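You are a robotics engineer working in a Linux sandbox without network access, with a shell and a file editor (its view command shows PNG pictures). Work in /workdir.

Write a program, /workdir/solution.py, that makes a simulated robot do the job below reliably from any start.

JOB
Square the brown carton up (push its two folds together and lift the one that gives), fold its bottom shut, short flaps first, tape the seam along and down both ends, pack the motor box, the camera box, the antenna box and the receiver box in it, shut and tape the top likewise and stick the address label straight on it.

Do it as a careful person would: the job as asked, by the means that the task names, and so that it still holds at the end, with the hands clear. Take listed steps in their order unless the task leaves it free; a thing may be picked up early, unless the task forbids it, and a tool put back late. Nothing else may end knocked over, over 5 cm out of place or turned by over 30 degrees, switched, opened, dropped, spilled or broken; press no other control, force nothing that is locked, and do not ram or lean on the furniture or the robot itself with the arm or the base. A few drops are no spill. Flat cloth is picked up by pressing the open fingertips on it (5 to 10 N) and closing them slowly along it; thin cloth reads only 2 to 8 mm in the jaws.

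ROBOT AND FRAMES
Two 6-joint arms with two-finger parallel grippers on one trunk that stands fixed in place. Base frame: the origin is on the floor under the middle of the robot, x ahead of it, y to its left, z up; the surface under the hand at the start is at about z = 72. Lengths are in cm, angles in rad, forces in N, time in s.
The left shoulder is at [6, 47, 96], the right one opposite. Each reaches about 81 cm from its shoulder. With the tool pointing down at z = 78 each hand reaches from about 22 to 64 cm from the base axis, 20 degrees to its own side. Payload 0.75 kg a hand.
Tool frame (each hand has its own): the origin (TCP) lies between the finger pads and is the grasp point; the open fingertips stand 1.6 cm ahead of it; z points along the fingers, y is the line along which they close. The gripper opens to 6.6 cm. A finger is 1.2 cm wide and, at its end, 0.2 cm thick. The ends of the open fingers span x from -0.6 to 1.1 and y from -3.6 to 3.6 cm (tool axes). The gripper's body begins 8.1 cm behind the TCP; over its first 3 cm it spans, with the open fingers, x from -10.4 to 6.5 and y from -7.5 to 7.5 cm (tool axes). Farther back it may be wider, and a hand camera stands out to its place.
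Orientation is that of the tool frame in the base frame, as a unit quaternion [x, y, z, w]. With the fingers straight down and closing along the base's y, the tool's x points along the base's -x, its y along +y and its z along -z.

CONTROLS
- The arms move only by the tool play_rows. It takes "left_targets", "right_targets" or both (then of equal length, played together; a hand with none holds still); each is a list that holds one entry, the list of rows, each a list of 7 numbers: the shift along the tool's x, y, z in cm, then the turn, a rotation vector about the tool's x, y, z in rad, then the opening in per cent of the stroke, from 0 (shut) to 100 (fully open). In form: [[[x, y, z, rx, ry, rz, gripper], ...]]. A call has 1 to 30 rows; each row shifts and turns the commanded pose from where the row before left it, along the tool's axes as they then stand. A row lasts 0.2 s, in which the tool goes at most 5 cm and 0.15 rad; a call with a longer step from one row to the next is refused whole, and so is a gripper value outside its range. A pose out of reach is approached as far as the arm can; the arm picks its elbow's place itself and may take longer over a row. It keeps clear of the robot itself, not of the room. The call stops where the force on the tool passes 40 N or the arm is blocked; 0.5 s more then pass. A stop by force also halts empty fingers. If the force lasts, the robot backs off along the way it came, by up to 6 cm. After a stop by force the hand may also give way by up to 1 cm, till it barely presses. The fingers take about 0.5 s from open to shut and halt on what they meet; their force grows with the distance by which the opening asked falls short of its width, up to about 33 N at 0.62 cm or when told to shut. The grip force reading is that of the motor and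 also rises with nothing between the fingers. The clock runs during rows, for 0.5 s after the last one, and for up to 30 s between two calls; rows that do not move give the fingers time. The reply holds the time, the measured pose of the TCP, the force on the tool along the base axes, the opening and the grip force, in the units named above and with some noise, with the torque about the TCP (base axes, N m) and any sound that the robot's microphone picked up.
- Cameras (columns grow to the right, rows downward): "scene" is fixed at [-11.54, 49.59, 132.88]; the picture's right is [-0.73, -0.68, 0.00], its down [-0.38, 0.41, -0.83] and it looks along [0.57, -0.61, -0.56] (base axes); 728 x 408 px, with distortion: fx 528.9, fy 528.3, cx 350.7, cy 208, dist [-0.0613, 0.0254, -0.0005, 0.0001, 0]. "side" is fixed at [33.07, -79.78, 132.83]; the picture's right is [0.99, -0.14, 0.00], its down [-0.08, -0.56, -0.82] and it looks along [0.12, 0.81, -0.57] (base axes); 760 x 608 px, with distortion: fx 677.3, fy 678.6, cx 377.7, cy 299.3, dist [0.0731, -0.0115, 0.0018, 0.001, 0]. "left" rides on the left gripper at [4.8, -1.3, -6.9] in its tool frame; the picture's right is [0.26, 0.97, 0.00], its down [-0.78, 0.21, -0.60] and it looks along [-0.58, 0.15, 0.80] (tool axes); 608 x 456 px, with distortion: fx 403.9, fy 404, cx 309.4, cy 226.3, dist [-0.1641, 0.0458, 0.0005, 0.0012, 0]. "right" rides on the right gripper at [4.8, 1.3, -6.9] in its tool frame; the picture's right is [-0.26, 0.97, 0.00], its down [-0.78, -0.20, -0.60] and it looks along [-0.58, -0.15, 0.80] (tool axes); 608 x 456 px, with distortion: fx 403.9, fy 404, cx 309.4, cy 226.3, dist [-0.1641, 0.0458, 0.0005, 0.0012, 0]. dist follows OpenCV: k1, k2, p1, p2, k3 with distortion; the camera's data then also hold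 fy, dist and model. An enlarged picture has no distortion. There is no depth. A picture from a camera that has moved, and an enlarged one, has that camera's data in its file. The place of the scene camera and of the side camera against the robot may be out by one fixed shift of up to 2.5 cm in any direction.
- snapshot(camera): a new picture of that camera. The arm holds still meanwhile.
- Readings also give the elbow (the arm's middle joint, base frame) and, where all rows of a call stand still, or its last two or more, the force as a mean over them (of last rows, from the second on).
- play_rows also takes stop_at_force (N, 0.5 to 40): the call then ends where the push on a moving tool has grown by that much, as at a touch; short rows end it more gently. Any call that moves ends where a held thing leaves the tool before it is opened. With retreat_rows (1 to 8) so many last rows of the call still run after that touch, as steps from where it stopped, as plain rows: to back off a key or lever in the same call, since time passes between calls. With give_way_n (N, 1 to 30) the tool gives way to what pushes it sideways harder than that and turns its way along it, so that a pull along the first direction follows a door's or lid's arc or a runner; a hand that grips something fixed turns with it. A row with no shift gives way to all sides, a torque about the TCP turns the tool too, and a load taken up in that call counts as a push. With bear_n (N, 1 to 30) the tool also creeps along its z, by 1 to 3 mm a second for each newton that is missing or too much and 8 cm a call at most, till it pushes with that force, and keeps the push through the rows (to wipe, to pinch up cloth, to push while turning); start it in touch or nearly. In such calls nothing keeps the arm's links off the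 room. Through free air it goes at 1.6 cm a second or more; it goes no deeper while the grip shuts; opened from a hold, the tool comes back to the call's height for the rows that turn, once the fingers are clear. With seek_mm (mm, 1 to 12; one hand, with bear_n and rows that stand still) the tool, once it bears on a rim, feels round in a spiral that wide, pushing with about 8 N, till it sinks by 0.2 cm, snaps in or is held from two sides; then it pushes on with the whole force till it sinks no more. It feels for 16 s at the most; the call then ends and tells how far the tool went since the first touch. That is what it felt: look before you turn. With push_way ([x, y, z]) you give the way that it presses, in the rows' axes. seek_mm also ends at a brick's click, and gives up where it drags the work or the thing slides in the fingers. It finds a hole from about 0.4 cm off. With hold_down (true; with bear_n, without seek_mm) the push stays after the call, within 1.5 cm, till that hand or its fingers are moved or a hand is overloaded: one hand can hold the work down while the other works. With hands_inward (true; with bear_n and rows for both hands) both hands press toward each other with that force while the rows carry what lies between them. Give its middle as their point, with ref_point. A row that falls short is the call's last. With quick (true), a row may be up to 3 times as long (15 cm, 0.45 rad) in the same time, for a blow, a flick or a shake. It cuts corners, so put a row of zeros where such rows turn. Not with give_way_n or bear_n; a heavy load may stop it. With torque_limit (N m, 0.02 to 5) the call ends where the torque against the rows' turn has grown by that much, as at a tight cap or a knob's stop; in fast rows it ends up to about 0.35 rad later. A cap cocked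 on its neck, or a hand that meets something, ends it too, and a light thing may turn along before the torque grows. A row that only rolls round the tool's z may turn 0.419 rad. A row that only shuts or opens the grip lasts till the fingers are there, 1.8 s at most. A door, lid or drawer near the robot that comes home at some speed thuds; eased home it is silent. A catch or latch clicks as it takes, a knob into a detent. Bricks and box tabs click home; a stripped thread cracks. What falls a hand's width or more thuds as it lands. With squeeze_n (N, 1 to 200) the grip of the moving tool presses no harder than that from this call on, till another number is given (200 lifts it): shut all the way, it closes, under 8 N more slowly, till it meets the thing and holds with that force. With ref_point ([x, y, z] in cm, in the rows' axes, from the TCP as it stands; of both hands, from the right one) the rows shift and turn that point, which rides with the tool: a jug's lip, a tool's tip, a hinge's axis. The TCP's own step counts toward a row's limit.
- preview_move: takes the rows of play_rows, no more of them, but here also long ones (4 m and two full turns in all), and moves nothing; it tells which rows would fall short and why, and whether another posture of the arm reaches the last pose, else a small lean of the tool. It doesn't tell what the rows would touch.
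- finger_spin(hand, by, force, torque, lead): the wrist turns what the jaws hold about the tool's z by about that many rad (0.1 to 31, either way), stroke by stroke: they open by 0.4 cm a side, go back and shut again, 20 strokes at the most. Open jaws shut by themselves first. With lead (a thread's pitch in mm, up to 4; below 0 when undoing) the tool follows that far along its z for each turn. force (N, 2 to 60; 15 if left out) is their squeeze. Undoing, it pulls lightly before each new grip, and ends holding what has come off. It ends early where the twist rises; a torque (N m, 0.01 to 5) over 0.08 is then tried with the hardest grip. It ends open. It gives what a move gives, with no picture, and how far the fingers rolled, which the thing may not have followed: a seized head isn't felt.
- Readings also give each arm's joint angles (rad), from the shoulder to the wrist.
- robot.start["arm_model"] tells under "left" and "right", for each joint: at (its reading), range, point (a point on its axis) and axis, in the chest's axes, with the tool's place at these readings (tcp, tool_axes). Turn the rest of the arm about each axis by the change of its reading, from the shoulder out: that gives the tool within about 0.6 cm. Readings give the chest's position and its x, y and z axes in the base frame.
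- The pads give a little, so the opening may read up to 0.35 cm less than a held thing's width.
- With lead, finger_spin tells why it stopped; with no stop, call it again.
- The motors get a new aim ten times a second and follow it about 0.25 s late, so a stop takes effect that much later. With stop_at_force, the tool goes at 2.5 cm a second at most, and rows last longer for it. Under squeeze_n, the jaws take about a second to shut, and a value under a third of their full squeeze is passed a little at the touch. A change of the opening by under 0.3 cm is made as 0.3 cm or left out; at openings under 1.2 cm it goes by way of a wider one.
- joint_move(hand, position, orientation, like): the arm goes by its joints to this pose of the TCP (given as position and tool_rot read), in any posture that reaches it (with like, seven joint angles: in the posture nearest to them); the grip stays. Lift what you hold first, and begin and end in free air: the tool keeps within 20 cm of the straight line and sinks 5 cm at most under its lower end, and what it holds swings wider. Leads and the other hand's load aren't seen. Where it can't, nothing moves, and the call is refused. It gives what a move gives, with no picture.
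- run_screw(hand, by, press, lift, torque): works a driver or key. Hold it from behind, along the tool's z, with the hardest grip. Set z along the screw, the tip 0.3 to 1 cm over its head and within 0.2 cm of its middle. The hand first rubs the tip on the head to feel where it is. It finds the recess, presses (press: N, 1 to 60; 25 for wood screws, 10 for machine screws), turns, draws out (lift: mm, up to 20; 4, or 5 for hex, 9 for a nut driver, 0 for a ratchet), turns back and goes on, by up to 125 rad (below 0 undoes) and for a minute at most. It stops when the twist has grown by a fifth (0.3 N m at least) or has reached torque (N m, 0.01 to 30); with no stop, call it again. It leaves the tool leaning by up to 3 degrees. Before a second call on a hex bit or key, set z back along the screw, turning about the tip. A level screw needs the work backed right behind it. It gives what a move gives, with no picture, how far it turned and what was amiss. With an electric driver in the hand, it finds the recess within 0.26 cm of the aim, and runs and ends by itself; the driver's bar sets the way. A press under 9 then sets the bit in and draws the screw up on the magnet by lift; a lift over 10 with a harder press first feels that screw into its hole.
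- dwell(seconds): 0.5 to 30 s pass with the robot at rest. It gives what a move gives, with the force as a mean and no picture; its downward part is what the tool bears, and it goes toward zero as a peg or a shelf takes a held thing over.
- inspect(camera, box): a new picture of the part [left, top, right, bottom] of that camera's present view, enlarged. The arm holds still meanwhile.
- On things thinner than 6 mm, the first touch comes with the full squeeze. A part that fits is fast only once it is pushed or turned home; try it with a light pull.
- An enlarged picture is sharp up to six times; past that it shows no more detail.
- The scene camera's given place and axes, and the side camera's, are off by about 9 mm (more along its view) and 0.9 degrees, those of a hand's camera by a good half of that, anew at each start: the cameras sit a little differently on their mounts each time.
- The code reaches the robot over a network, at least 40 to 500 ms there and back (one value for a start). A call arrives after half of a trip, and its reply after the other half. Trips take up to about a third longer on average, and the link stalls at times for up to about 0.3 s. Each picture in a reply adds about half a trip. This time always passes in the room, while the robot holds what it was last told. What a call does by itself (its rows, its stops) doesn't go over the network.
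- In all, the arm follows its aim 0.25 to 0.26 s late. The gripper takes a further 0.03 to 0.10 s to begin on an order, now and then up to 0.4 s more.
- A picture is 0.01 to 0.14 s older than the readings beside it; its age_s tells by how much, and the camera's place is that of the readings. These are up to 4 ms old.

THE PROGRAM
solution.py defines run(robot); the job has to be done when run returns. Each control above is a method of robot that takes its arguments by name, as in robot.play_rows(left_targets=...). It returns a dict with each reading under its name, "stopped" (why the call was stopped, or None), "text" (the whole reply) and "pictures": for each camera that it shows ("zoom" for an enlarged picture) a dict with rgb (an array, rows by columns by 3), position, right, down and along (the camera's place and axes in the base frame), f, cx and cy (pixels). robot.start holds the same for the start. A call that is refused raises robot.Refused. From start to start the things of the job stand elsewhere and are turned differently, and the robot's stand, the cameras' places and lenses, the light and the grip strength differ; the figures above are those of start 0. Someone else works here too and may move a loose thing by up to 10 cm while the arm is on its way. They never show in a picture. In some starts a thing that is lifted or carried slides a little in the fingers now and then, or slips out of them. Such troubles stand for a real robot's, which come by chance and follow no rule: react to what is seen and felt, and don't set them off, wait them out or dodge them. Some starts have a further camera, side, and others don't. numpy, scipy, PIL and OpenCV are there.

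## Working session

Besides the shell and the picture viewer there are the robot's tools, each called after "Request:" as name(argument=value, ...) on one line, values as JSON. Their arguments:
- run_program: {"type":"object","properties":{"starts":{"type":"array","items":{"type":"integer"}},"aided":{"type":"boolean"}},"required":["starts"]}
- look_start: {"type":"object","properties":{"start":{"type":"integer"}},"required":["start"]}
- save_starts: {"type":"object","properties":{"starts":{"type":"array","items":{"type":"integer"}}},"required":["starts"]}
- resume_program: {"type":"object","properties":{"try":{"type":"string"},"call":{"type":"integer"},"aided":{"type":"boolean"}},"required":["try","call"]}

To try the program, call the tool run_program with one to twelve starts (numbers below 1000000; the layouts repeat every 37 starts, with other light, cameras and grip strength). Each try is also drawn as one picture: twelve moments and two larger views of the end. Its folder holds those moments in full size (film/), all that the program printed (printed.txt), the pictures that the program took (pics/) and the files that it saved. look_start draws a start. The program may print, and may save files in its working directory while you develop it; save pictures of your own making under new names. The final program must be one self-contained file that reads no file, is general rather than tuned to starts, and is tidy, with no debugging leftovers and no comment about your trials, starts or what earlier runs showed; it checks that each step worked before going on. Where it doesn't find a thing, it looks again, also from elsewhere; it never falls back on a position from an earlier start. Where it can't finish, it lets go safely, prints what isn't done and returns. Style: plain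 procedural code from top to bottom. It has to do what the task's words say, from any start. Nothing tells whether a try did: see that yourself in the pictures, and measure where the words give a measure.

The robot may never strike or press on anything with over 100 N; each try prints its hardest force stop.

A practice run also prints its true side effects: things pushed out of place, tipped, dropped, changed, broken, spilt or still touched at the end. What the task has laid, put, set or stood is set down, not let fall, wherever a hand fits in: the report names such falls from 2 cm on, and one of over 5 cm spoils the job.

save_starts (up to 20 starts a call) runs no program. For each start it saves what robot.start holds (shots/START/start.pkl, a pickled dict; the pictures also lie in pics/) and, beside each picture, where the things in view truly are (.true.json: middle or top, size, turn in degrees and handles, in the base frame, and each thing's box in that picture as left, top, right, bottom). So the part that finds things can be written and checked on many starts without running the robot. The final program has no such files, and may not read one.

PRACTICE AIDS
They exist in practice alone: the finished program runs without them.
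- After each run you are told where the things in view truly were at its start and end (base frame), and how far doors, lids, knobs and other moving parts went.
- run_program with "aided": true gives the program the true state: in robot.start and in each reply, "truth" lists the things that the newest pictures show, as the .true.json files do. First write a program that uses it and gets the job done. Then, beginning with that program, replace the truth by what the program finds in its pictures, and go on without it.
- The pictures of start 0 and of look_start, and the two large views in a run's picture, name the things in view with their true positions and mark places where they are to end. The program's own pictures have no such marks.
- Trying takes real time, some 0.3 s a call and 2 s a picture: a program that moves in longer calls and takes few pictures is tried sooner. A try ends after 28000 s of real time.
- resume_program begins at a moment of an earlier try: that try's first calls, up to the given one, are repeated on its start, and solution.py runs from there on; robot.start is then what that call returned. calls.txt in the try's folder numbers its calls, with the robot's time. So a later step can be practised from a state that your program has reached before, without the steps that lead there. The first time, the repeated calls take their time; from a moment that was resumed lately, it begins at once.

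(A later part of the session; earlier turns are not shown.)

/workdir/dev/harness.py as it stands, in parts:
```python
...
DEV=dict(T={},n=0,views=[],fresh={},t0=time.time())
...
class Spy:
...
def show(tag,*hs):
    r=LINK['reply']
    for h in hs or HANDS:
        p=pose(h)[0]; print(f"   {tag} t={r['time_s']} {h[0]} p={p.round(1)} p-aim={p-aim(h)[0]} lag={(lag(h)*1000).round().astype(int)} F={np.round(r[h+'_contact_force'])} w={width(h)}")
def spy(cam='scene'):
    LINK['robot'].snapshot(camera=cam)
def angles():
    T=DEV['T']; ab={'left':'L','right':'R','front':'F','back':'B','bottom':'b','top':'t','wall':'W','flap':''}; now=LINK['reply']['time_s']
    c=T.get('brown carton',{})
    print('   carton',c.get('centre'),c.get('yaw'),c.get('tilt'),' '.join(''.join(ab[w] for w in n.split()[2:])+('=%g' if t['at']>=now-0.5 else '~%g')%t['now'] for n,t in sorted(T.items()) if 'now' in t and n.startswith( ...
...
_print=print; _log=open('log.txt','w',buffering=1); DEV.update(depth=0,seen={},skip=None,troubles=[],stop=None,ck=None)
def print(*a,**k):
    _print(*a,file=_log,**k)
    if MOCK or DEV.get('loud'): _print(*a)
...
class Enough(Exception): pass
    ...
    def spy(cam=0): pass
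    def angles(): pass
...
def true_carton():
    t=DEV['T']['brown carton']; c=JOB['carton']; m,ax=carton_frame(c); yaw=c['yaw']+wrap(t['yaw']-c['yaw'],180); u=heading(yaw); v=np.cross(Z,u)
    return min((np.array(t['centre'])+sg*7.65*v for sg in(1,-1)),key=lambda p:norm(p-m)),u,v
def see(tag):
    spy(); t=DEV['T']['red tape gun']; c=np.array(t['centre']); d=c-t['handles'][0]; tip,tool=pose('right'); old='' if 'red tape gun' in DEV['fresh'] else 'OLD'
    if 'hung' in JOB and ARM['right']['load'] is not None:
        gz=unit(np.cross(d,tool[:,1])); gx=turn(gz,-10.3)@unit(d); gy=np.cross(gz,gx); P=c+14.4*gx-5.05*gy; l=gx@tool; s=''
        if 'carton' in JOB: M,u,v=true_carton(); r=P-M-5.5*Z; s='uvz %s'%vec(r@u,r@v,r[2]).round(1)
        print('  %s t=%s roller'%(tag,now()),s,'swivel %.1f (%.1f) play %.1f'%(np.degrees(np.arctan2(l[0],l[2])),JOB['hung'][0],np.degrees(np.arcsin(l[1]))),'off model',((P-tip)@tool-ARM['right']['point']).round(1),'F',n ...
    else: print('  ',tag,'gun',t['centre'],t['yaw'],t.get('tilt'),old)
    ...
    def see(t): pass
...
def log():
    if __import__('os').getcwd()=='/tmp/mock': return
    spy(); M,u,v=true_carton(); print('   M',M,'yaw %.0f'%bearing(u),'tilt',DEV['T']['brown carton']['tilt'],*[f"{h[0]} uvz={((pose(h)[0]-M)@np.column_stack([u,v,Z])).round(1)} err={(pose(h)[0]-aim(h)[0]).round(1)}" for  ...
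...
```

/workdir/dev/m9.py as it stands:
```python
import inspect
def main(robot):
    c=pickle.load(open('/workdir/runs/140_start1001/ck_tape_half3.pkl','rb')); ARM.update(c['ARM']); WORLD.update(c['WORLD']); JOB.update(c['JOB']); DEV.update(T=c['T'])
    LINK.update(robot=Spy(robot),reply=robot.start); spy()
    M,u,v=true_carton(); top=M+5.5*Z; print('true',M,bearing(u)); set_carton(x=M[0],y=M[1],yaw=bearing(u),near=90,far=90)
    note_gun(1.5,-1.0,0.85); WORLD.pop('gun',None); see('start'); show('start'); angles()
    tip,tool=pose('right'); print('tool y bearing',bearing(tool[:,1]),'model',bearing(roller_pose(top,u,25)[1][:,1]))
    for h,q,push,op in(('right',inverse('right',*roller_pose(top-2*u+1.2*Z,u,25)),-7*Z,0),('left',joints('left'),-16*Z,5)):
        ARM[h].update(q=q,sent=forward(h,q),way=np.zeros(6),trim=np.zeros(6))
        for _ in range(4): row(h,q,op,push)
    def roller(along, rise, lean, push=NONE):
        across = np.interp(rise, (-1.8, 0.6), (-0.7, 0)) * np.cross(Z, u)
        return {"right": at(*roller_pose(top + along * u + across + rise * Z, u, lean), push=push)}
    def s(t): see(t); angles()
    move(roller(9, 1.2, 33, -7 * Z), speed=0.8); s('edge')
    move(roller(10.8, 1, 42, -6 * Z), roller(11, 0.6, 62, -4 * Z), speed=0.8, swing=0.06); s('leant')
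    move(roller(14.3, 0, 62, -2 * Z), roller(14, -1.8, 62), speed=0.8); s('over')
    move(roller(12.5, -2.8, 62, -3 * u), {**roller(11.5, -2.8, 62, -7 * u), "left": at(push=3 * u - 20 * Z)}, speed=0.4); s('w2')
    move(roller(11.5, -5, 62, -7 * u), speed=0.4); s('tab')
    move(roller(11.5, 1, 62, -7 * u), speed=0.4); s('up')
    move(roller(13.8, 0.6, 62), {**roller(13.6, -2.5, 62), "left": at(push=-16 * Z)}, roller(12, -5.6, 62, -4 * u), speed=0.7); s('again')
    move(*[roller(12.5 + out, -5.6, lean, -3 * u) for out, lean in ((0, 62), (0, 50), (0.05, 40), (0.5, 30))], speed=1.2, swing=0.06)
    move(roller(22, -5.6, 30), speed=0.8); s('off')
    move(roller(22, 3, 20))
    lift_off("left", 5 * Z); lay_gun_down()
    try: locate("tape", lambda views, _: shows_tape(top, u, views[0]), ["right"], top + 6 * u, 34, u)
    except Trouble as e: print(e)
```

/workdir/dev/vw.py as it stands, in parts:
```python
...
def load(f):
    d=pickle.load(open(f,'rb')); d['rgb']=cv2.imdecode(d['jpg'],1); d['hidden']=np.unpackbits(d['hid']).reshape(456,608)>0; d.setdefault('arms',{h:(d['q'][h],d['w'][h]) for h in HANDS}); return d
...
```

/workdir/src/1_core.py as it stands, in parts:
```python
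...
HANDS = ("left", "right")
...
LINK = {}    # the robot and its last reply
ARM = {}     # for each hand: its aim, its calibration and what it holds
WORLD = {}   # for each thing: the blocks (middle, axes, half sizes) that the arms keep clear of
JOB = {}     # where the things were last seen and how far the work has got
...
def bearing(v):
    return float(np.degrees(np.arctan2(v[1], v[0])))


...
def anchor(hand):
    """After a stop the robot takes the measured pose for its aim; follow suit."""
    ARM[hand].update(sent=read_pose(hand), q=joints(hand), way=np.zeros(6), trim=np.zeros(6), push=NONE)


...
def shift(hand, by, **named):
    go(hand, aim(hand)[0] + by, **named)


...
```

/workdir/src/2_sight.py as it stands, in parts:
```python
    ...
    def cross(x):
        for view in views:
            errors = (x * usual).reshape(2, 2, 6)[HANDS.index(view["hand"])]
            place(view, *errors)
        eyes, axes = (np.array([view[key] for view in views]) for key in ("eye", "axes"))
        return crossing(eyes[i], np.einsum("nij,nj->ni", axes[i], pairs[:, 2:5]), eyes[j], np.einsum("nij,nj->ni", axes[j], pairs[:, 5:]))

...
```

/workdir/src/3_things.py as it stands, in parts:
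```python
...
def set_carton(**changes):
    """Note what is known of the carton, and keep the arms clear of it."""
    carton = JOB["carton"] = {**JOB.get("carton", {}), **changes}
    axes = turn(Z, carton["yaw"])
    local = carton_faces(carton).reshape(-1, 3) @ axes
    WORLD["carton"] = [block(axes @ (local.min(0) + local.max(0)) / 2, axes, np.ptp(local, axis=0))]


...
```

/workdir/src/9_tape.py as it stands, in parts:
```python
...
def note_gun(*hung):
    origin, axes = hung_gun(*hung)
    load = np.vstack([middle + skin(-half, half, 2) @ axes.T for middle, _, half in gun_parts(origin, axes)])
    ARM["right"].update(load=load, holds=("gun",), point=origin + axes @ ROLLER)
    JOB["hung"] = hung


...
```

```bash
cd /workdir && cat > dev/tsn.py <<'E'
import sys,re,glob,numpy as np
np.set_printoptions(precision=2,suppress=True,linewidth=200)
R=[]
for pat in sys.argv[1:]:
  for f in sorted(glob.glob(f'/workdir/runs/{pat}_*/log.txt')):
    cur=None;heard=''
    for l in open(f):
        l=l.strip()
        if l.startswith('CHECKPOINT'): step=l.split()[1]; cur=None
        if l.startswith('hung'): cur=dict(run=f.split('/')[3].replace('_start','/'),step=step[-1],c=[],snap=[]); R.append(cur); heard=''; continue
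        if cur is None: continue
        if 'heard' in l: heard+=l
        m=re.match(r'(down|edge|leant|over|w2|tab|up|again|off) t=.*uvz \[(.*?)\] swivel (\S+) \((\S+)\) play (\S+) off model \[(.*?)\] F \[(.*?)\]',l)
        if m:
            cur[m[1]]=np.r_[np.array(m[2].split(),float),float(m[5]),np.array(m[7].split(),float)]
            if 'snap' in heard: cur['snap'].append(m[1])
            heard=''
        m=re.match(r'contrast \[(.*?)\]',l)
        if m: cur['c'].append(min(map(float,m[1].split() or [0])))
R=[r for r in R if 'off' in r and abs(r['w2'][1])<3 and r['w2'][2]<-2]
print(len(R),'early',sum(bool(set(r['snap'])-{'off'}) for r in R),'none',sum(not r['snap'] for r in R))
for r in R:
    if set(r['snap'])-{'off'}: print(r['run'],r['step'],r['snap'],'down u',r['down'][0],'edge u',r['edge'][0],'over',r['over'][:3],'play',[float(r[k][3]) for k in('w2','tab','up','again')],'Fy',[float(r[k][5]) for k in('w2','tab','up','again')],'z',[float(r[k][2]) for k in('w2','tab','up','again')],r['c'][3:5])
G=[r for r in R if not set(r['snap'])-{'off'}]
for k in('down','edge','over','w2','tab','up','again'): a=np.array([r[k] for r in G]); print(k.ljust(6),a.mean(0),a.std(0))
print(np.percentile([r['edge'][0] for r in R],[0,5,25,50,75,95,100]),np.percentile([r['tab'][5] for r in R],[0,5,25,50,75,95,100]))
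print(np.corrcoef([[r['edge'][0],r['down'][0],r['over'][0],r['w2'][2],r['tab'][5],r['tab'][3],r['up'][2]] for r in R],rowvar=False))
E
python3 dev/tsn.py 136 137 138 140
```

```text
132 early 66 none 0
136/11 3 ['tab', 'again', 'off'] down u -1.1 edge u 9.5 over [13.3  0.5 -2.8] play [-6.8, -6.8, -6.6, -6.4] Fy [-12.0, -11.0, -7.0, -3.0] z [-4.5, -6.7, -1.4, -7.2] [0.22, 0.2]
136/11 4 ['tab', 'up', 'again', 'off'] down u -0.8 edge u 9.3 over [12.6 -0.5 -1.6] play [-6.7, -6.3, -7.0, -6.5] Fy [-15.0, -12.0, -9.0, -4.0] z [-4.5, -6.4, -1.5, -7.0] [0.23, 0.21]
136/13 2 ['tab', 'off'] down u -1.9 edge u 9.1 over [12.7 -2.1 -2.4] play [-6.5, -6.0, -6.7, -6.9] Fy [-14.0, -12.0, -10.0, -4.0] z [-4.5, -6.5, -1.7, -7.1] [0.27, 0.26]
136/15 3 ['tab', 'off'] down u -2.0 edge u 8.8 over [13.8  0.5 -3.3] play [-7.3, -6.8, -6.7, -6.7] Fy [-12.0, -8.0, -6.0, -0.0] z [-4.7, -6.8, -1.5, -7.4] [0.18, 0.17]
136/15 4 ['tab', 'up', 'again', 'off'] down u -1.6 edge u 9.0 over [13.1 -0.1 -2.7] play [-7.1, -7.4, -8.4, -7.1] Fy [-14.0, -12.0, -9.0, -3.0] z [-4.7, -6.8, -1.9, -7.4] [0.22, 0.19]
136/18 2 ['w2', 'off'] down u -2.0 edge u 7.8 over [14.  -0.8 -4.6] play [-7.7, -8.6, -9.5, -8.0] Fy [-14.0, -11.0, -8.0, -4.0] z [-5.1, -7.3, -2.9, -8.1] [0.0, 0.51]
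136/18 2 ['w2', 'off'] down u -1.6 edge u 8.3 over [13.  -0.7 -3.5] play [-8.6, -9.1, -10.1, -9.1] Fy [-15.0, -12.0, -7.0, -4.0] z [-5.0, -7.1, -2.6, -7.9] [0.01, 0.5]
136/18 3 ['tab', 'up', 'again', 'off'] down u -0.9 edge u 8.3 over [12.7 -0.2 -2.7] play [-7.6, -7.7, -9.4, -7.8] Fy [-11.0, -12.0, -6.0, -6.0] z [-4.7, -6.9, -2.0, -7.6] [0.28, 0.27]
136/18 4 ['tab', 'up', 'off'] down u -1.8 edge u 8.2 over [13.  -0.5 -2.8] play [-7.9, -8.3, -10.5, -8.7] Fy [-13.0, -10.0, -6.0, -4.0] z [-4.8, -7.0, -2.4, -7.8] [0.25, 0.24]
136/31 2 ['tab', 'off'] down u -1.4 edge u 8.1 over [13.  -2.4 -3.2] play [-8.0, -8.1, -9.1, -7.9] Fy [-15.0, -11.0, -10.0, -4.0] z [-4.8, -6.9, -2.5, -7.6] [0.02, 0.55]
136/33 2 ['edge', 'off'] down u -1.5 edge u 10.2 over [13.4 -1.3 -1.3] play [-6.1, -6.5, -6.4, 7.1] Fy [-13.0, -8.0, 1.0, -1.0] z [-2.9, -5.1, 0.8, 1.0] [0.0, 0.09]
137/18 1 ['w2', 'off'] down u -1.6 edge u 8.2 over [15.1 -1.1 -4.7] play [-8.3, -9.0, -10.2, -6.9] Fy [-14.0, -10.0, -5.0, -6.0] z [-5.4, -7.6, -2.2, -7.9] [0.26, 0.23]
137/18 3 ['tab', 'up', 'again', 'off'] down u -1.4 edge u 8.6 over [14.7  0.2 -4.3] play [-7.6, -7.5, -8.7, -6.9] Fy [-12.0, -10.0, -5.0, -5.0] z [-5.0, -7.3, -1.3, -7.8] [0.29, 0.26]
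137/18 4 ['tab', 'up', 'again', 'off'] down u -1.3 edge u 8.9 over [13.7 -0.5 -3.1] play [-8.7, -9.2, -10.4, -6.5] Fy [-13.0, -11.0, -6.0, -9.0] z [-5.0, -7.2, -1.6, -7.3] [0.27, 0.25]
137/22 3 ['tab', 'up', 'off'] down u -1.7 edge u 9.6 over [13.9 -0.2 -2.1] play [-7.2, -6.6, -6.6, -7.2] Fy [-12.0, -9.0, -2.0, -2.0] z [-4.3, -6.3, 0.5, -7.0] [0.3, 0.29]
137/22 4 ['tab', 'up', 'off'] down u -2.1 edge u 9.2 over [13.5 -0.3 -2. ] play [-7.3, -6.8, -6.0, -6.7] Fy [-15.0, -12.0, -9.0, -5.0] z [-4.6, -6.5, 0.3, -7.1] [0.33, 0.3]
137/25 3 ['tab', 'up', 'off'] down u -0.8 edge u 9.8 over [14.1 -0.1 -1.9] play [-6.0, -6.3, -6.2, -6.6] Fy [-11.0, -7.0, -4.0, -1.0] z [-4.2, -6.2, 0.4, -7.1] [0.32, 0.31]
137/25 4 ['edge', 'tab', 'up', 'again', 'off'] down u -1.1 edge u 10.6 over [14.4 -1.1 -1.9] play [-6.3, -6.6, -6.0, -6.4] Fy [-11.0, -7.0, -1.0, -3.0] z [-3.6, -5.8, 0.9, -6.6] [0.01, 0.2]
137/25 4 ['tab', 'up', 'again', 'off'] down u -0.9 edge u 9.3 over [13.1 -1.1 -1.5] play [-6.2, -5.9, -6.1, -6.8] Fy [-15.0, -12.0, -3.0, -7.0] z [-4.3, -6.3, 0.8, -7.2] [0.34, 0.31]
137/29 2 ['tab', 'off'] down u -1.6 edge u 8.6 over [14.9 -2.  -4.2] play [-7.1, -7.9, -9.6, -6.4] Fy [-14.0, -10.0, -7.0, -6.0] z [-4.7, -6.7, -1.7, -7.2] [0.38, 0.37]
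137/29 3 ['tab', 'up', 'again', 'off'] down u -1.1 edge u 9.5 over [15.3 -0.6 -4.3] play [-7.1, -7.2, -7.3, -7.1] Fy [-13.0, -10.0, -6.0, -4.0] z [-4.7, -6.9, -0.7, -7.6] [0.34, 0.32]
137/29 4 ['tab', 'up', 'off'] down u -1.5 edge u 9.7 over [14.  -0.5 -2.3] play [-6.5, -7.0, -6.7, -6.2] Fy [-13.0, -9.0, -1.0, -4.0] z [-4.0, -6.3, 0.9, -6.9] [0.4, 0.36]
137/31 2 ['w2', 'off'] down u -1.6 edge u 8.2 over [13.8 -1.9 -3. ] play [-7.3, -7.6, -8.6, -6.8] Fy [-16.0, -12.0, -9.0, -6.0] z [-4.8, -6.7, -1.3, -7.3] [0.17, 0.14]
137/31 3 ['tab', 'up', 'off'] down u -1.7 edge u 9.8 over [14.2 -0.6 -2.5] play [-6.8, -6.2, -6.5, -7.0] Fy [-12.0, -9.0, -2.0, -2.0] z [-4.1, -6.2, 0.7, -7.0] [0.18, 0.17]
137/31 4 ['edge', 'tab', 'up', 'off'] down u -1.1 edge u 10.3 over [14.4 -1.  -2. ] play [-7.2, -7.3, -7.0, -6.9] Fy [-12.0, -8.0, 0.0, -2.0] z [-3.6, -5.7, 1.1, -6.4] [0.01, 0.32]
137/31 4 ['tab', 'up', 'off'] down u -1.7 edge u 9.7 over [14.3 -1.  -2.6] play [-6.6, -6.8, -6.8, -6.5] Fy [-14.0, -10.0, -1.0, -4.0] z [-3.9, -6.0, 0.9, -6.6] [0.23, 0.18]
137/32 3 ['tab', 'up', 'again', 'off'] down u -1.4 edge u 9.3 over [13.8 -0.9 -2.1] play [-6.1, -6.2, -6.1, -6.3] Fy [-11.0, -10.0, -6.0, -5.0] z [-4.4, -6.5, 0.3, -7.2] [0.66, 0.59]
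137/32 4 ['tab', 'up', 'again', 'off'] down u -1.4 edge u 9.2 over [13.4 -1.1 -1.5] play [-6.6, -6.6, -6.2, -6.1] Fy [-14.0, -11.0, -0.0, -4.0] z [-4.1, -6.1, 0.9, -6.9] [0.44, 0.39]
137/34 3 ['tab', 'up', 'off'] down u -0.5 edge u 9.8 over [14.2 -0.7 -2.5] play [-6.8, -6.2, -6.0, -6.2] Fy [-12.0, -8.0, -4.0, -2.0] z [-4.4, -6.6, 0.2, -7.2] [0.22, 0.21]
137/34 4 ['tab', 'up', 'off'] down u -1.3 edge u 9.1 over [14.1 -0.9 -3. ] play [-6.7, -6.8, -6.3, -6.1] Fy [-13.0, -10.0, -7.0, -4.0] z [-4.8, -7.1, -0.8, -7.6] [0.25, 0.23]
137/35 4 ['tab', 'up', 'again', 'off'] down u -1.7 edge u 7.8 over [14.1 -0.3 -3.4] play [-8.5, -8.4, -9.7, -6.7] Fy [-13.0, -10.0, -6.0, -6.0] z [-5.5, -7.3, -1.9, -7.7] [0.25, 0.22]
137/57 1 ['w2', 'off'] down u -1.6 edge u 8.4 over [14.3 -0.3 -3.6] play [-6.5, -6.3, -6.6, -5.9] Fy [-17.0, -13.0, -10.0, -6.0] z [-4.9, -6.7, -1.2, -7.5] [0.39, 0.35]
138/13 3 ['w2', 'tab', 'up', 'off'] down u -1.8 edge u 8.7 over [13.2 -0.4 -2.2] play [-6.7, -6.0, -6.4, -6.4] Fy [-16.0, -11.0, -8.0, -4.0] z [-4.9, -6.8, -0.9, -7.7] [0.23, 0.22]
138/13 4 ['tab', 'up', 'off'] down u -1.3 edge u 9.3 over [14.  -0.4 -1.8] play [-6.1, -6.2, -5.4, -5.3] Fy [-14.0, -9.0, -4.0, -3.0] z [-4.2, -6.3, 0.8, -6.7] [0.28, 0.25]
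138/14 3 ['tab', 'up', 'off'] down u -1.0 edge u 10.2 over [14.2  0.  -2.2] play [-6.3, -6.3, -6.3, -6.6] Fy [-12.0, -6.0, -1.0, -2.0] z [-4.0, -6.2, 0.5, -7.1] [0.31, 0.29]
138/14 4 ['tab', 'up', 'off'] down u -1.3 edge u 9.1 over [13.5 -0.4 -1.9] play [-6.8, -6.8, -6.8, -6.7] Fy [-15.0, -11.0, -5.0, -5.0] z [-4.5, -6.6, 0.3, -7.3] [0.35, 0.29]
138/19 3 ['tab', 'up', 'off'] down u -1.7 edge u 9.0 over [13.6 -0.1 -2.3] play [-6.4, -6.8, -6.2, -6.6] Fy [-13.0, -12.0, -6.0, -3.0] z [-4.6, -6.8, 0.3, -7.3] [0.29, 0.25]
138/19 4 ['tab', 'up', 'again', 'off'] down u -1.2 edge u 9.1 over [13.4 -1.2 -2.1] play [-6.8, -7.0, -6.1, -6.7] Fy [-16.0, -14.0, -10.0, -8.0] z [-4.6, -6.7, 0.3, -7.3] [0.35, 0.31]
138/26 3 ['tab', 'up', 'again', 'off'] down u -2.1 edge u 9.3 over [13.4 -1.2 -2.4] play [-6.6, -6.8, -6.0, -6.7] Fy [-15.0, -13.0, -10.0, -6.0] z [-4.6, -6.8, 0.2, -7.5] [0.32, 0.29]
138/26 4 ['tab', 'up', 'again', 'off'] down u -1.3 edge u 9.4 over [13.5 -0.2 -1.9] play [-6.4, -6.4, -5.4, -6.2] Fy [-15.0, -13.0, -10.0, -6.0] z [-4.4, -6.5, 0.4, -7.2] [0.33, 0.31]
138/27 2 ['up', 'off'] down u -1.8 edge u 8.7 over [14.3 -2.1 -3.8] play [-6.7, -6.8, -6.8, -6.7] Fy [-14.0, -10.0, -10.0, -4.0] z [-4.8, -6.8, -1.0, -7.6] [0.29, 0.26]
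138/27 3 ['tab', 'up', 'off'] down u -1.2 edge u 9.3 over [14.6 -0.8 -3.6] play [-6.7, -7.2, -7.1, -6.6] Fy [-13.0, -10.0, -6.0, -2.0] z [-4.9, -7.1, -0.8, -7.4] [0.55, 0.49]
138/27 4 ['tab', 'up', 'off'] down u -1.1 edge u 9.0 over [14.1 -0.3 -2.8] play [-6.7, -6.7, -6.6, -6.5] Fy [-15.0, -10.0, -10.0, -5.0] z [-4.9, -6.9, -1.1, -7.6] [0.39, 0.35]
138/3 3 ['tab', 'up', 'off'] down u -1.6 edge u 8.8 over [15.4  0.  -3.7] play [-7.0, -6.3, -6.5, -6.6] Fy [-10.0, -6.0, -5.0, -1.0] z [-4.5, -6.4, -0.4, -7.5] [0.35, 0.33]
138/3 4 ['w2', 'tab', 'up', 'again', 'off'] down u -1.7 edge u 8.9 over [15.  -0.7 -4.2] play [-7.2, -7.4, -8.1, -7.0] Fy [-12.0, -9.0, -6.0, -4.0] z [-5.2, -7.1, -1.5, -7.7] [0.37, 0.34]
138/33 3 ['edge'] down u -0.5 edge u 11.5 over [15.2 -0.5 -1.3] play [-4.7, -5.5, -6.4, -6.1] Fy [-8.0, -4.0, 0.0, -2.0] z [-2.9, -5.0, 1.1, -6.1] [0.01, 0.02]
138/33 3 ['edge', 'off'] down u -1.5 edge u 11.1 over [14.8  0.5 -0.9] play [-5.9, -6.3, -5.7, -5.9] Fy [-9.0, -5.0, 0.0, -2.0] z [-2.7, -5.0, 1.5, -5.7] [0.01, 0.03]
138/33 3 ['edge', 'off'] down u -1.2 edge u 11.1 over [14.6 -0.6 -0.6] play [-6.6, -6.1, -6.1, -6.1] Fy [-9.0, -7.0, 1.0, -2.0] z [-2.8, -4.7, 1.6, -5.7] [0.01, 0.06]
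138/33 4 ['over'] down u -0.5 edge u 11.1 over [15.1 -0.5 -0.6] play [-5.0, -5.6, -5.8, -5.7] Fy [-7.0, -5.0, 1.0, -3.0] z [-2.3, -4.6, 1.8, -5.5] [0.55, 0.52]
138/33 4 ['again', 'off'] down u -0.6 edge u 9.2 over [14.5  0.1 -1.6] play [-6.0, -6.0, -6.5, -6.3] Fy [-13.0, -10.0, -0.0, -4.0] z [-3.2, -5.1, 1.3, -6.1] [0.29, 0.26]
138/36 2 ['w2', 'off'] down u -2.0 edge u 7.9 over [13.8 -2.2 -3.2] play [-6.7, -6.7, -6.4, -6.2] Fy [-15.0, -12.0, -11.0, -6.0] z [-5.1, -6.9, -1.2, -7.5] [0.48, 0.47]
138/36 3 ['tab', 'up', 'again', 'off'] down u -1.5 edge u 9.0 over [13.4 -0.7 -2.9] play [-6.0, -6.5, -6.3, -6.8] Fy [-16.0, -13.0, -9.0, -6.0] z [-4.8, -7.0, -0.9, -7.9] [0.53, 0.45]
138/36 4 ['tab', 'up', 'again', 'off'] down u -1.1 edge u 9.3 over [13.9 -0.3 -2.9] play [-6.4, -6.4, -6.5, -5.7] Fy [-16.0, -14.0, -10.0, -6.0] z [-4.8, -6.9, -1.1, -7.4] [0.34, 0.3]
138/57 3 ['tab', 'up', 'off'] down u -1.2 edge u 9.5 over [14.1 -0.7 -2.6] play [-6.0, -5.8, -5.7, -5.8] Fy [-14.0, -10.0, -5.0, -2.0] z [-4.4, -6.6, 0.1, -7.3] [0.34, 0.32]
138/57 4 ['tab', 'up', 'again', 'off'] down u -0.8 edge u 9.8 over [14.  -1.  -2.3] play [-6.5, -5.9, -6.2, -5.8] Fy [-15.0, -10.0, -6.0, -5.0] z [-4.5, -6.5, 0.2, -7.3] [0.38, 0.35]
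138/67 2 ['w2', 'off'] down u -3.1 edge u 8.9 over [13.4 -0.6 -2.5] play [-6.7, -6.8, -6.3, -6.4] Fy [-15.0, -11.0, -11.0, -4.0] z [-4.6, -6.6, -0.7, -7.3] [0.17, 0.14]
138/67 3 ['tab', 'up', 'off'] down u -3.6 edge u 9.0 over [13.6 -0.3 -1.9] play [-6.8, -6.8, -6.2, -6.7] Fy [-14.0, -9.0, -4.0, -3.0] z [-4.3, -6.5, 0.5, -7.1] [0.14, 0.13]
138/67 4 ['w2', 'tab', 'up', 'again', 'off'] down u -3.2 edge u 8.1 over [13.3 -0.8 -2. ] play [-7.0, -6.6, -6.7, -6.9] Fy [-16.0, -12.0, -11.0, -6.0] z [-4.8, -6.6, -0.6, -7.5] [0.16, 0.14]
138/7 4 ['tab', 'up', 'off'] down u -1.1 edge u 9.8 over [14.5 -0.2 -2.1] play [-6.3, -6.2, -6.7, -6.6] Fy [-13.0, -9.0, -0.0, -4.0] z [-4.0, -5.9, 0.7, -6.9] [0.18, 0.15]
140/1001 4 ['tab', 'up', 'again', 'off'] down u -1.6 edge u 8.9 over [13.2 -0.2 -2. ] play [-6.4, -6.8, -6.5, -6.8] Fy [-17.0, -14.0, -11.0, -6.0] z [-4.8, -6.8, -1.0, -7.6] [0.32, 0.3]
140/1009 3 ['tab', 'up', 'off'] down u -1.9 edge u 9.5 over [14.6 -0.2 -2.5] play [-6.4, -6.3, -6.3, -6.5] Fy [-10.0, -6.0, -0.0, -3.0] z [-4.2, -6.4, 0.2, -7.3] [0.27, 0.25]
140/1009 4 ['tab', 'up', 'off'] down u -1.6 edge u 9.3 over [14.7 -0.3 -2.3] play [-6.0, -6.7, -6.4, -6.2] Fy [-10.0, -7.0, -4.0, -1.0] z [-4.1, -6.3, 0.3, -6.8] [0.25, 0.24]
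140/1015 3 ['tab', 'up', 'off'] down u -2.3 edge u 9.2 over [13.2 -0.7 -1.8] play [-6.6, -6.8, -6.4, -6.8] Fy [-15.0, -12.0, -2.0, -5.0] z [-4.5, -6.5, 0.8, -7.0] [0.57, 0.5]
140/1015 4 ['tab', 'up', 'off'] down u -2.1 edge u 9.3 over [13.6 -0.5 -1.8] play [-6.5, -6.4, -6.4, -6.4] Fy [-14.0, -10.0, -0.0, -5.0] z [-4.3, -6.2, 0.8, -6.9] [0.51, 0.46]
140/1016 3 ['tab', 'up', 'off'] down u -2.5 edge u 8.4 over [13.5 -0.8 -1.9] play [-7.2, -6.3, -6.5, -6.4] Fy [-12.0, -9.0, -5.0, -3.0] z [-4.6, -6.4, 0.4, -7.1] [0.37, 0.35]
140/1016 4 ['tab', 'up', 'again', 'off'] down u -2.7 edge u 7.8 over [13.5 -0.6 -2.3] play [-6.8, -6.9, -7.1, -7.2] Fy [-15.0, -12.0, -9.0, -6.0] z [-4.9, -6.8, -0.9, -7.8] [0.51, 0.5]
down   [-1.52 -0.27  0.74 -0.14 11.89  8.38  8.03] [0.49 0.7  0.17 0.42 3.54 2.44 3.54]
edge   [ 8.88 -0.03  0.71  1.87  9.77  3.85  7.03] [0.55 0.64 0.05 1.   1.35 0.56 1.37]
over   [13.91 -0.66 -2.73 -2.07  0.97 -1.44  0.68] [0.73 0.63 0.82 1.93 1.   0.74 0.63]
w2     [ 12.35   0.04  -4.41  -6.77   9.36 -14.55  -5.36] [0.22 0.66 0.37 0.57 1.76 1.34 1.05]
tab    [ 12.35   0.44  -6.39  -6.87   0.38 -10.68   1.68] [0.23 0.66 0.42 0.7  1.08 1.33 0.61]
up     [ 11.73   0.5   -0.57  -6.84   1.45  -6.95 -10.91] [0.93 0.73 1.13 1.09 1.21 3.66 1.88]
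again  [12.37 -0.11 -7.08 -6.52  0.61 -4.14  1.  ] [0.23 0.64 0.4  0.69 0.81 1.44 0.63]
[ 7.8   7.9   8.6   9.    9.4  10.24 11.5 ] [-14.  -13.  -12.  -10.5  -9.   -7.   -4. ]
[[1.   0.46 0.27 0.77 0.51 0.54 0.62]
 [0.46 1.   0.19 0.31 0.18 0.17 0.11]
 [0.27 0.19 1.   0.21 0.58 0.06 0.27]
 [0.77 0.31 0.21 1.   0.53 0.54 0.72]
 [0.51 0.18 0.58 0.53 1.   0.25 0.35]
 [0.54 0.17 0.06 0.54 0.25 1.   0.6 ]
 [0.62 0.11 0.27 0.72 0.35 0.6  1.  ]]
```

```bash
cd /workdir && python3 - <<'E'
s=open('dev/m9.py').read()
s=s.replace("(-0.7, 0)) * np.cross(Z, u)","(-0.7, 0)) * np.cross(Z, u) + DV * (lean > 60 and along > 11.2) * np.cross(Z, u)").replace("def s(t): see(t); angles()","def s(t): see(t)")
s=s.replace("import inspect","DV=0.5")
s=s.replace("see('start'); show('start'); angles()","see('start')")
s+="    _print(*[l[:75]+'\\n' for l in open('log.txt') if 'roller' in l or 'contrast' in l])\n"
open('dev/m9.py','w').write(s)
E
grep -n "_print\b" dev/harness.py | head -4 | cut -c1-250; dev/mk dev/m9.py
```

```text
73:_print=print; _log=open('log.txt','w',buffering=1); DEV.update(depth=0,seen={},skip=None,troubles=[],stop=None,ck=None)
75:    _print(*a,file=_log,**k)
76:    if MOCK or DEV.get('loud'): _print(*a)
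110:        e=traceback.format_exc(); print(e); _print(e[-500:])
20:11:08
```

Request:
resume_program(try="139_start1001", call=489, aided=true)

```text
start 1001: the program ran to its end; ended at 1024 s after 27 calls; force stops 0; side effects: none; picture: runs/142_start1001/film.png
truly, at the start (base frame, cm): brown carton middle [41.5, -11.5, 72.2], turned -90.0 degrees; motor box middle [30.5, 19.5, 74.0], turned -86.0 degrees; brown carton inside top [37.0, -11.5, 79.8], turned -90.0 degrees; camera box middle [28.0, 12.7, 73.8], turned 6.0 degrees; antenna box middle [42.2, 23.3, 73.4], turned 20.0 degrees; receiver box middle [47.1, 4.9, 73.2], turned 104.0 degrees; address label middle [51.8, 17.0, 79.5], turned -90.0 degrees; brown carton back wall middle [41.5, -26.5, 73.1], turned to 178.0 degrees (shut 90.0, open 0.0); brown carton back bottom flap middle [32.6, -26.5, 73.1], turned to 0.0 degrees (shut 90.0, open 0.0); brown carton front bottom flap middle [32.6, -11.5, 72.2], turned to 0.0 degrees (shut 90.0, open 0.0); brown carton left wall middle [41.5, -8.0, 72.8], turned to 2.0 degrees (shut 90.0, open 0.0); brown carton left bottom flap middle [33.0, -8.0, 72.8], turned to 0.0 degrees (shut 90.0, open 0.0); brown carton right wall middle [41.5, -30.0, 72.4], turned to 2.0 degrees (shut 90.0, open 0.0); brown carton right bottom flap middle [33.0, -30.0, 72.4], turned to -0.0 degrees (shut 90.0, open 0.0); brown carton back top flap middle [50.4, -26.5, 73.1], turned to 0.0 degrees (shut 90.0, open 0.0); brown carton front top flap middle [50.4, -11.5, 72.2], turned to 0.0 degrees (shut 90.0, open 0.0)
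truly, at the end (base frame, cm): brown carton middle [29.6, -12.5, 77.2], turned 86.0 degrees; address label middle [51.8, 17.0, 79.5], turned -90.0 degrees; brown carton left top flap middle [36.8, -20.3, 81.3], turned to 99.7 degrees (shut 90.0, open 0.0); brown carton left wall middle [36.6, -24.0, 77.2], turned to 89.3 degrees (shut 90.0, open 0.0); brown carton back top flap middle [41.2, -13.0, 82.3], turned to 90.7 degrees (shut 90.0, open 0.0); brown carton front top flap middle [33.4, -12.7, 82.2], turned to 90.8 degrees (shut 90.0, open 0.0); red tape gun middle [46.6, -52.0, 74.9], turned 6.0 degrees; brown carton back wall middle [45.0, -13.3, 77.2], turned to 90.7 degrees (shut 90.0, open 0.0); brown carton right top flap middle [37.8, -5.5, 81.5], turned to 96.7 degrees (shut 90.0, open 0.0); brown carton front bottom flap middle [33.4, -12.7, 72.2], turned to 90.1 degrees (shut 90.0, open 0.0); brown carton right wall middle [38.1, -1.7, 77.2], turned to 89.3 degrees (shut 90.0, open 0.0); label feeder middle [55.6, 17.0, 75.7], turned -90.0 degrees
truly, parts that move: brown carton back wall turns from 90 (shut) to 0 (open) degrees: 178 at the start, 90.7 to 178 on the way, 90.7 at the end; brown carton back bottom flap turns from 90 (shut) to 0 (open) degrees: 0 at the start, 0 to 0 on the way, 0 at the end; brown carton front bottom flap turns from 90 (shut) to 0 (open) degrees: 0 at the start, 0 to 90.1 on the way, 90.1 at the end; brown carton left wall turns from 90 (shut) to 0 (open) degrees: 2 at the start, 2 to 89.3 on the way, 89.3 at the end; brown carton left bottom flap turns from 90 (shut) to 0 (open) degrees: 0 at the start, 0 to 0 on the way, 0 at the end; brown carton right wall turns from 90 (shut) to 0 (open) degrees: 2 at the start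, 2 to 89.3 on the way, 89.3 at the end; brown carton right bottom flap turns from 90 (shut) to 0 (open) degrees: -0 at the start, -0 to -0 on the way, -0 at the end; brown carton back top flap turns from 90 (shut) to 0 (open) degrees: 0 at the start, 0 to 90.7 on the way, 90.7 at the end
  start t=975.3 roller uvz [-2.5  1.   0.6] swivel 0.3 (1.5) play 0.6 off m
   edge t=979.7 roller uvz [7.8 0.6 0.7] swivel 0.4 (1.5) play 3.2 off model
   leant t=983.9 roller uvz [ 9.1 -0.3  0.7] swivel -0.3 (1.5) play 3.6 off 
   over t=986.2 roller uvz [12.3  0.4 -1.9] swivel 0.6 (1.5) play 0.2 off mo
   w2 t=988.5 roller uvz [12.3  1.1 -5.1] swivel 0.5 (1.5) play -7.0 off mod
   tab t=990.4 roller uvz [12.1  1.8 -7. ] swivel 0.1 (1.5) play -6.4 off mo
   up t=994.4 roller uvz [12.1  2.2 -1.5] swivel -0.0 (1.5) play -7.6 off mo
   again t=997.9 roller uvz [12.1  1.1 -7.7] swivel 0.1 (1.5) play -6.1 off 
   off t=1004.1 roller uvz [22.9 -0.4 -7.3] swivel -0.0 (1.5) play -6.2 off 
    contrast [0.68 0.67]

    contrast [0.63 0.62]

    contrast [0.57 0.56]

    contrast [0.3  0.29]

    contrast [0.26]


END None t 1023.5 calls 27 real 56
```

```bash
cd /workdir && cat > dev/m8.py <<'E'
def main(robot):
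    c=pickle.load(open('/workdir/runs/140_start1001/ck_tape_half3.pkl','rb')); ARM.update(c['ARM']); WORLD.update(c['WORLD']); JOB.update(c['JOB']); DEV.update(T=c['T'])
    LINK.update(robot=Spy(robot),reply=robot.start); print([l for l in robot.start['text'].split('\n') if 'heard' in l or 'stop' in l]); spy()
    M,u,v=true_carton(); top=M+5.5*Z; print('true',M,bearing(u)); set_carton(x=M[0],y=M[1],yaw=bearing(u),near=90,far=90)
    note_gun(1.5,-1.0,0.85); see('start'); angles()
    for h in HANDS: anchor(h)
    for k in range(3):
        shift('right',Z,speed=0.4); see('more')
    _print(open('log.txt').read())
E
dev/mk dev/m8.py
```

```text
20:13:25
```

Request:
resume_program(try="139_start1001", call=495, aided=true)

```text
start 1001: the program ran to its end; ended at 998 s after 8 calls; force stops 0; side effects: ct carton back top is still touched; ct carton front top is still touched; ct gun is still touched; picture: runs/143_start1001/film.png
truly, at the start (base frame, cm): brown carton middle [41.5, -11.5, 72.2], turned -90.0 degrees; motor box middle [30.5, 19.5, 74.0], turned -86.0 degrees; brown carton inside top [37.0, -11.5, 79.8], turned -90.0 degrees; camera box middle [28.0, 12.7, 73.8], turned 6.0 degrees; antenna box middle [42.2, 23.3, 73.4], turned 20.0 degrees; receiver box middle [47.1, 4.9, 73.2], turned 104.0 degrees; address label middle [51.8, 17.0, 79.5], turned -90.0 degrees; brown carton back wall middle [41.5, -26.5, 73.1], turned to 178.0 degrees (shut 90.0, open 0.0); brown carton back bottom flap middle [32.6, -26.5, 73.1], turned to 0.0 degrees (shut 90.0, open 0.0); brown carton front bottom flap middle [32.6, -11.5, 72.2], turned to 0.0 degrees (shut 90.0, open 0.0); brown carton left wall middle [41.5, -8.0, 72.8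], turned to 2.0 degrees (shut 90.0, open 0.0); brown carton left bottom flap middle [33.0, -8.0, 72.8], turned to 0.0 degrees (shut 90.0, open 0.0); brown carton right wall middle [41.5, -30.0, 72.4], turned to 2.0 degrees (shut 90.0, open 0.0); brown carton right bottom flap middle [33.0, -30.0, 72.4], turned to -0.0 degrees (shut 90.0, open 0.0); brown carton back top flap middle [50.4, -26.5, 73.1], turned to 0.0 degrees (shut 90.0, open 0.0); brown carton front top flap middle [50.4, -11.5, 72.2], turned to 0.0 degrees (shut 90.0, open 0.0)
truly, at the end (base frame, cm): brown carton middle [29.4, -12.5, 77.2], turned 87.0 degrees; address label middle [51.8, 17.0, 79.5], turned -90.0 degrees; brown carton right top flap middle [37.5, -5.4, 81.4], turned to 97.0 degrees (shut 90.0, open 0.0); brown carton right wall middle [37.6, -1.7, 77.2], turned to 89.3 degrees (shut 90.0, open 0.0); brown carton back top flap middle [40.9, -12.9, 82.3], turned to 90.7 degrees (shut 90.0, open 0.0); brown carton front top flap middle [33.2, -12.7, 82.2], turned to 90.9 degrees (shut 90.0, open 0.0); brown carton back wall middle [44.7, -13.1, 77.2], turned to 90.7 degrees (shut 90.0, open 0.0); brown carton front bottom flap middle [33.2, -12.7, 72.2], turned to 90.1 degrees (shut 90.0, open 0.0); brown carton left top flap middle [36.6, -20.2, 81.3], turned to 99.8 degrees (shut 90.0, open 0.0); red tape gun middle [38.6, -35.0, 88.2], turned 93.0 degrees; brown carton left wall middle [36.5, -24.0, 77.2], turned to 89.3 degrees (shut 90.0, open 0.0); label feeder middle [55.6, 17.0, 75.7], turned -90.0 degrees; carton leaflet middle [74.9, -19.0, 85.3], turned -90.0 degrees; power lead middle [41.8, -74.2, 72.3]; power lead middle [28.2, -74.2, 72.3]
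truly, parts that move: brown carton back wall turns from 90 (shut) to 0 (open) degrees: 178 at the start, 90.7 to 178 on the way, 90.7 at the end; brown carton back bottom flap turns from 90 (shut) to 0 (open) degrees: 0 at the start, 0 to 0 on the way, 0 at the end; brown carton front bottom flap turns from 90 (shut) to 0 (open) degrees: 0 at the start, 0 to 90.1 on the way, 90.1 at the end; brown carton left wall turns from 90 (shut) to 0 (open) degrees: 2 at the start, 2 to 89.3 on the way, 89.3 at the end; brown carton left bottom flap turns from 90 (shut) to 0 (open) degrees: 0 at the start, 0 to 0 on the way, 0 at the end; brown carton right wall turns from 90 (shut) to 0 (open) degrees: 2 at the start, 2 to 89.3 on the way, 89.3 at the end; brown carton right bottom flap turns from 90 (shut) to 0 (open) degrees: -0 at the start, -0 to -0 on the way, -0 at the end; brown carton back top flap turns from 90 (shut) to 0 (open) degrees: 0 at the start, 0 to 90.7 on the way, 90.7 at the end
[]
true [ 37.23 -13.03  77.2 ] -93.99999999999997
  start t=993.8 roller uvz [12.2  1.6 -0.6] swivel 1.3 (1.5) play -6.7 off model [ 0.1 -2.2  0.9] F [ -0.  -7. -12.] w 2.29 grip 33.1 
   carton [29.6, -12.5, 77.2] 86.0 90 Bt=90.7 Ft=90.9 Lt=99.8 Rt=97
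  more t=995.2 roller uvz [19.9  2.9 -9.7] swivel 4.3 (1.5) play -35.5 off model [ -1.4 -16.9  -2.2] F [ 0. -0. -8.] w 6.6 grip 0.0 
  more t=996.6 roller uvz [20.   2.8 -9.6] swivel 4.5 (1.5) play -36.8 off model [ -1.3 -17.8  -1.8] F [ 0.  1. -8.] w 6.6 grip 0.0 
  more t=997.9 roller uvz [20.1  2.7 -9.6] swivel 4.5 (1.5) play -37.6 off model [ -1.2 -18.7  -1.3] F [ 0.  1. -9.] w 6.6 grip 0.0 

END None t 997.9 calls 8 real 25
```

```bash
cd /workdir && python3 - <<'E'
s=open('dev/m8.py').read()
s=s.replace("print([l for l in robot.start['text'].split('\\n') if 'heard' in l or 'stop' in l])","print([l[:60] for l in robot.start['text'].split('\\n') if not l.startswith(('left','right','chest'))],[k for k in robot.start if not k.startswith(('left','right','chest'))])")
s=s.replace("""    for h in HANDS: anchor(h)
    for k in range(3):
        shift('right',Z,speed=0.4); see('more')
""","")
open('dev/m8.py','w').write(s)
E
dev/mk dev/m8.py
```

```text
20:14:42
```

Request:
resume_program(try="139_start1001", call=493, aided=true)

```text
start 1001: the program ran to its end; ended at 988 s after 2 calls; force stops 0; side effects: ct carton back top is still touched; ct carton front top is still touched; ct gun is still touched; picture: runs/144_start1001/film.png
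truly, at the start (base frame, cm): brown carton middle [41.5, -11.5, 72.2], turned -90.0 degrees; motor box middle [30.5, 19.5, 74.0], turned -86.0 degrees; brown carton inside top [37.0, -11.5, 79.8], turned -90.0 degrees; camera box middle [28.0, 12.7, 73.8], turned 6.0 degrees; antenna box middle [42.2, 23.3, 73.4], turned 20.0 degrees; receiver box middle [47.1, 4.9, 73.2], turned 104.0 degrees; address label middle [51.8, 17.0, 79.5], turned -90.0 degrees; brown carton back wall middle [41.5, -26.5, 73.1], turned to 178.0 degrees (shut 90.0, open 0.0); brown carton back bottom flap middle [32.6, -26.5, 73.1], turned to 0.0 degrees (shut 90.0, open 0.0); brown carton front bottom flap middle [32.6, -11.5, 72.2], turned to 0.0 degrees (shut 90.0, open 0.0); brown carton left wall middle [41.5, -8.0, 72.8], turned to 2.0 degrees (shut 90.0, open 0.0); brown carton left bottom flap middle [33.0, -8.0, 72.8], turned to 0.0 degrees (shut 90.0, open 0.0); brown carton right wall middle [41.5, -30.0, 72.4], turned to 2.0 degrees (shut 90.0, open 0.0); brown carton right bottom flap middle [33.0, -30.0, 72.4], turned to -0.0 degrees (shut 90.0, open 0.0); brown carton back top flap middle [50.4, -26.5, 73.1], turned to 0.0 degrees (shut 90.0, open 0.0); brown carton front top flap middle [50.4, -11.5, 72.2], turned to 0.0 degrees (shut 90.0, open 0.0)
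truly, at the end (base frame, cm): brown carton middle [29.6, -12.5, 77.2], turned 86.0 degrees; address label middle [51.8, 17.0, 79.5], turned -90.0 degrees; brown carton right top flap middle [37.8, -5.5, 81.4], turned to 97.0 degrees (shut 90.0, open 0.0); brown carton right wall middle [38.0, -1.7, 77.2], turned to 89.3 degrees (shut 90.0, open 0.0); brown carton back top flap middle [41.2, -13.1, 82.2], turned to 90.7 degrees (shut 90.0, open 0.0); brown carton front top flap middle [33.4, -12.7, 82.2], turned to 90.9 degrees (shut 90.0, open 0.0); red tape gun middle [36.3, -34.4, 90.3], turned 85.0 degrees; brown carton back wall middle [45.0, -13.3, 77.2], turned to 90.7 degrees (shut 90.0, open 0.0); brown carton front bottom flap middle [33.4, -12.7, 72.2], turned to 90.1 degrees (shut 90.0, open 0.0); brown carton left top flap middle [36.8, -20.3, 81.3], turned to 99.8 degrees (shut 90.0, open 0.0); brown carton left wall middle [36.6, -24.1, 77.2], turned to 89.3 degrees (shut 90.0, open 0.0); label feeder middle [55.6, 17.0, 75.7], turned -90.0 degrees; power lead middle [41.8, -74.2, 72.3]; power lead middle [28.2, -74.2, 72.3]; carton leaflet middle [74.9, -19.0, 85.3], turned -90.0 degrees
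truly, parts that move: brown carton back wall turns from 90 (shut) to 0 (open) degrees: 178 at the start, 90.7 to 178 on the way, 90.7 at the end; brown carton back bottom flap turns from 90 (shut) to 0 (open) degrees: 0 at the start, 0 to 0 on the way, 0 at the end; brown carton front bottom flap turns from 90 (shut) to 0 (open) degrees: 0 at the start, 0 to 90.1 on the way, 90.1 at the end; brown carton left wall turns from 90 (shut) to 0 (open) degrees: 2 at the start, 2 to 89.3 on the way, 89.3 at the end; brown carton left bottom flap turns from 90 (shut) to 0 (open) degrees: 0 at the start, 0 to 0 on the way, 0 at the end; brown carton right wall turns from 90 (shut) to 0 (open) degrees: 2 at the start, 2 to 89.3 on the way, 89.3 at the end; brown carton right bottom flap turns from 90 (shut) to 0 (open) degrees: -0 at the start, -0 to -0 on the way, -0 at the end; brown carton back top flap turns from 90 (shut) to 0 (open) degrees: 0 at the start, 0 to 90.7 on the way, 90.7 at the end
['time_s: 988.2', 'heard: snap, rip'] ['stopped', 'text', 'time_s', 'heard', 'truth', 'pictures', 'arm_model']
true [ 37.23 -13.03  77.2 ] -93.99999999999997
  start t=988.2 roller uvz [12.2  0.8 -4.6] swivel 0.8 (1.5) play -6.7 off model [-0.1 -2.3  1. ] F [  8. -14.  -8.] w 2.29 grip 33.1 
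   carton [29.6, -12.5, 77.2] 86.0 90 Bt=90.7 Ft=90.9 Lt=99.8 Rt=97

END None t 988.2 calls 2 real 16
```

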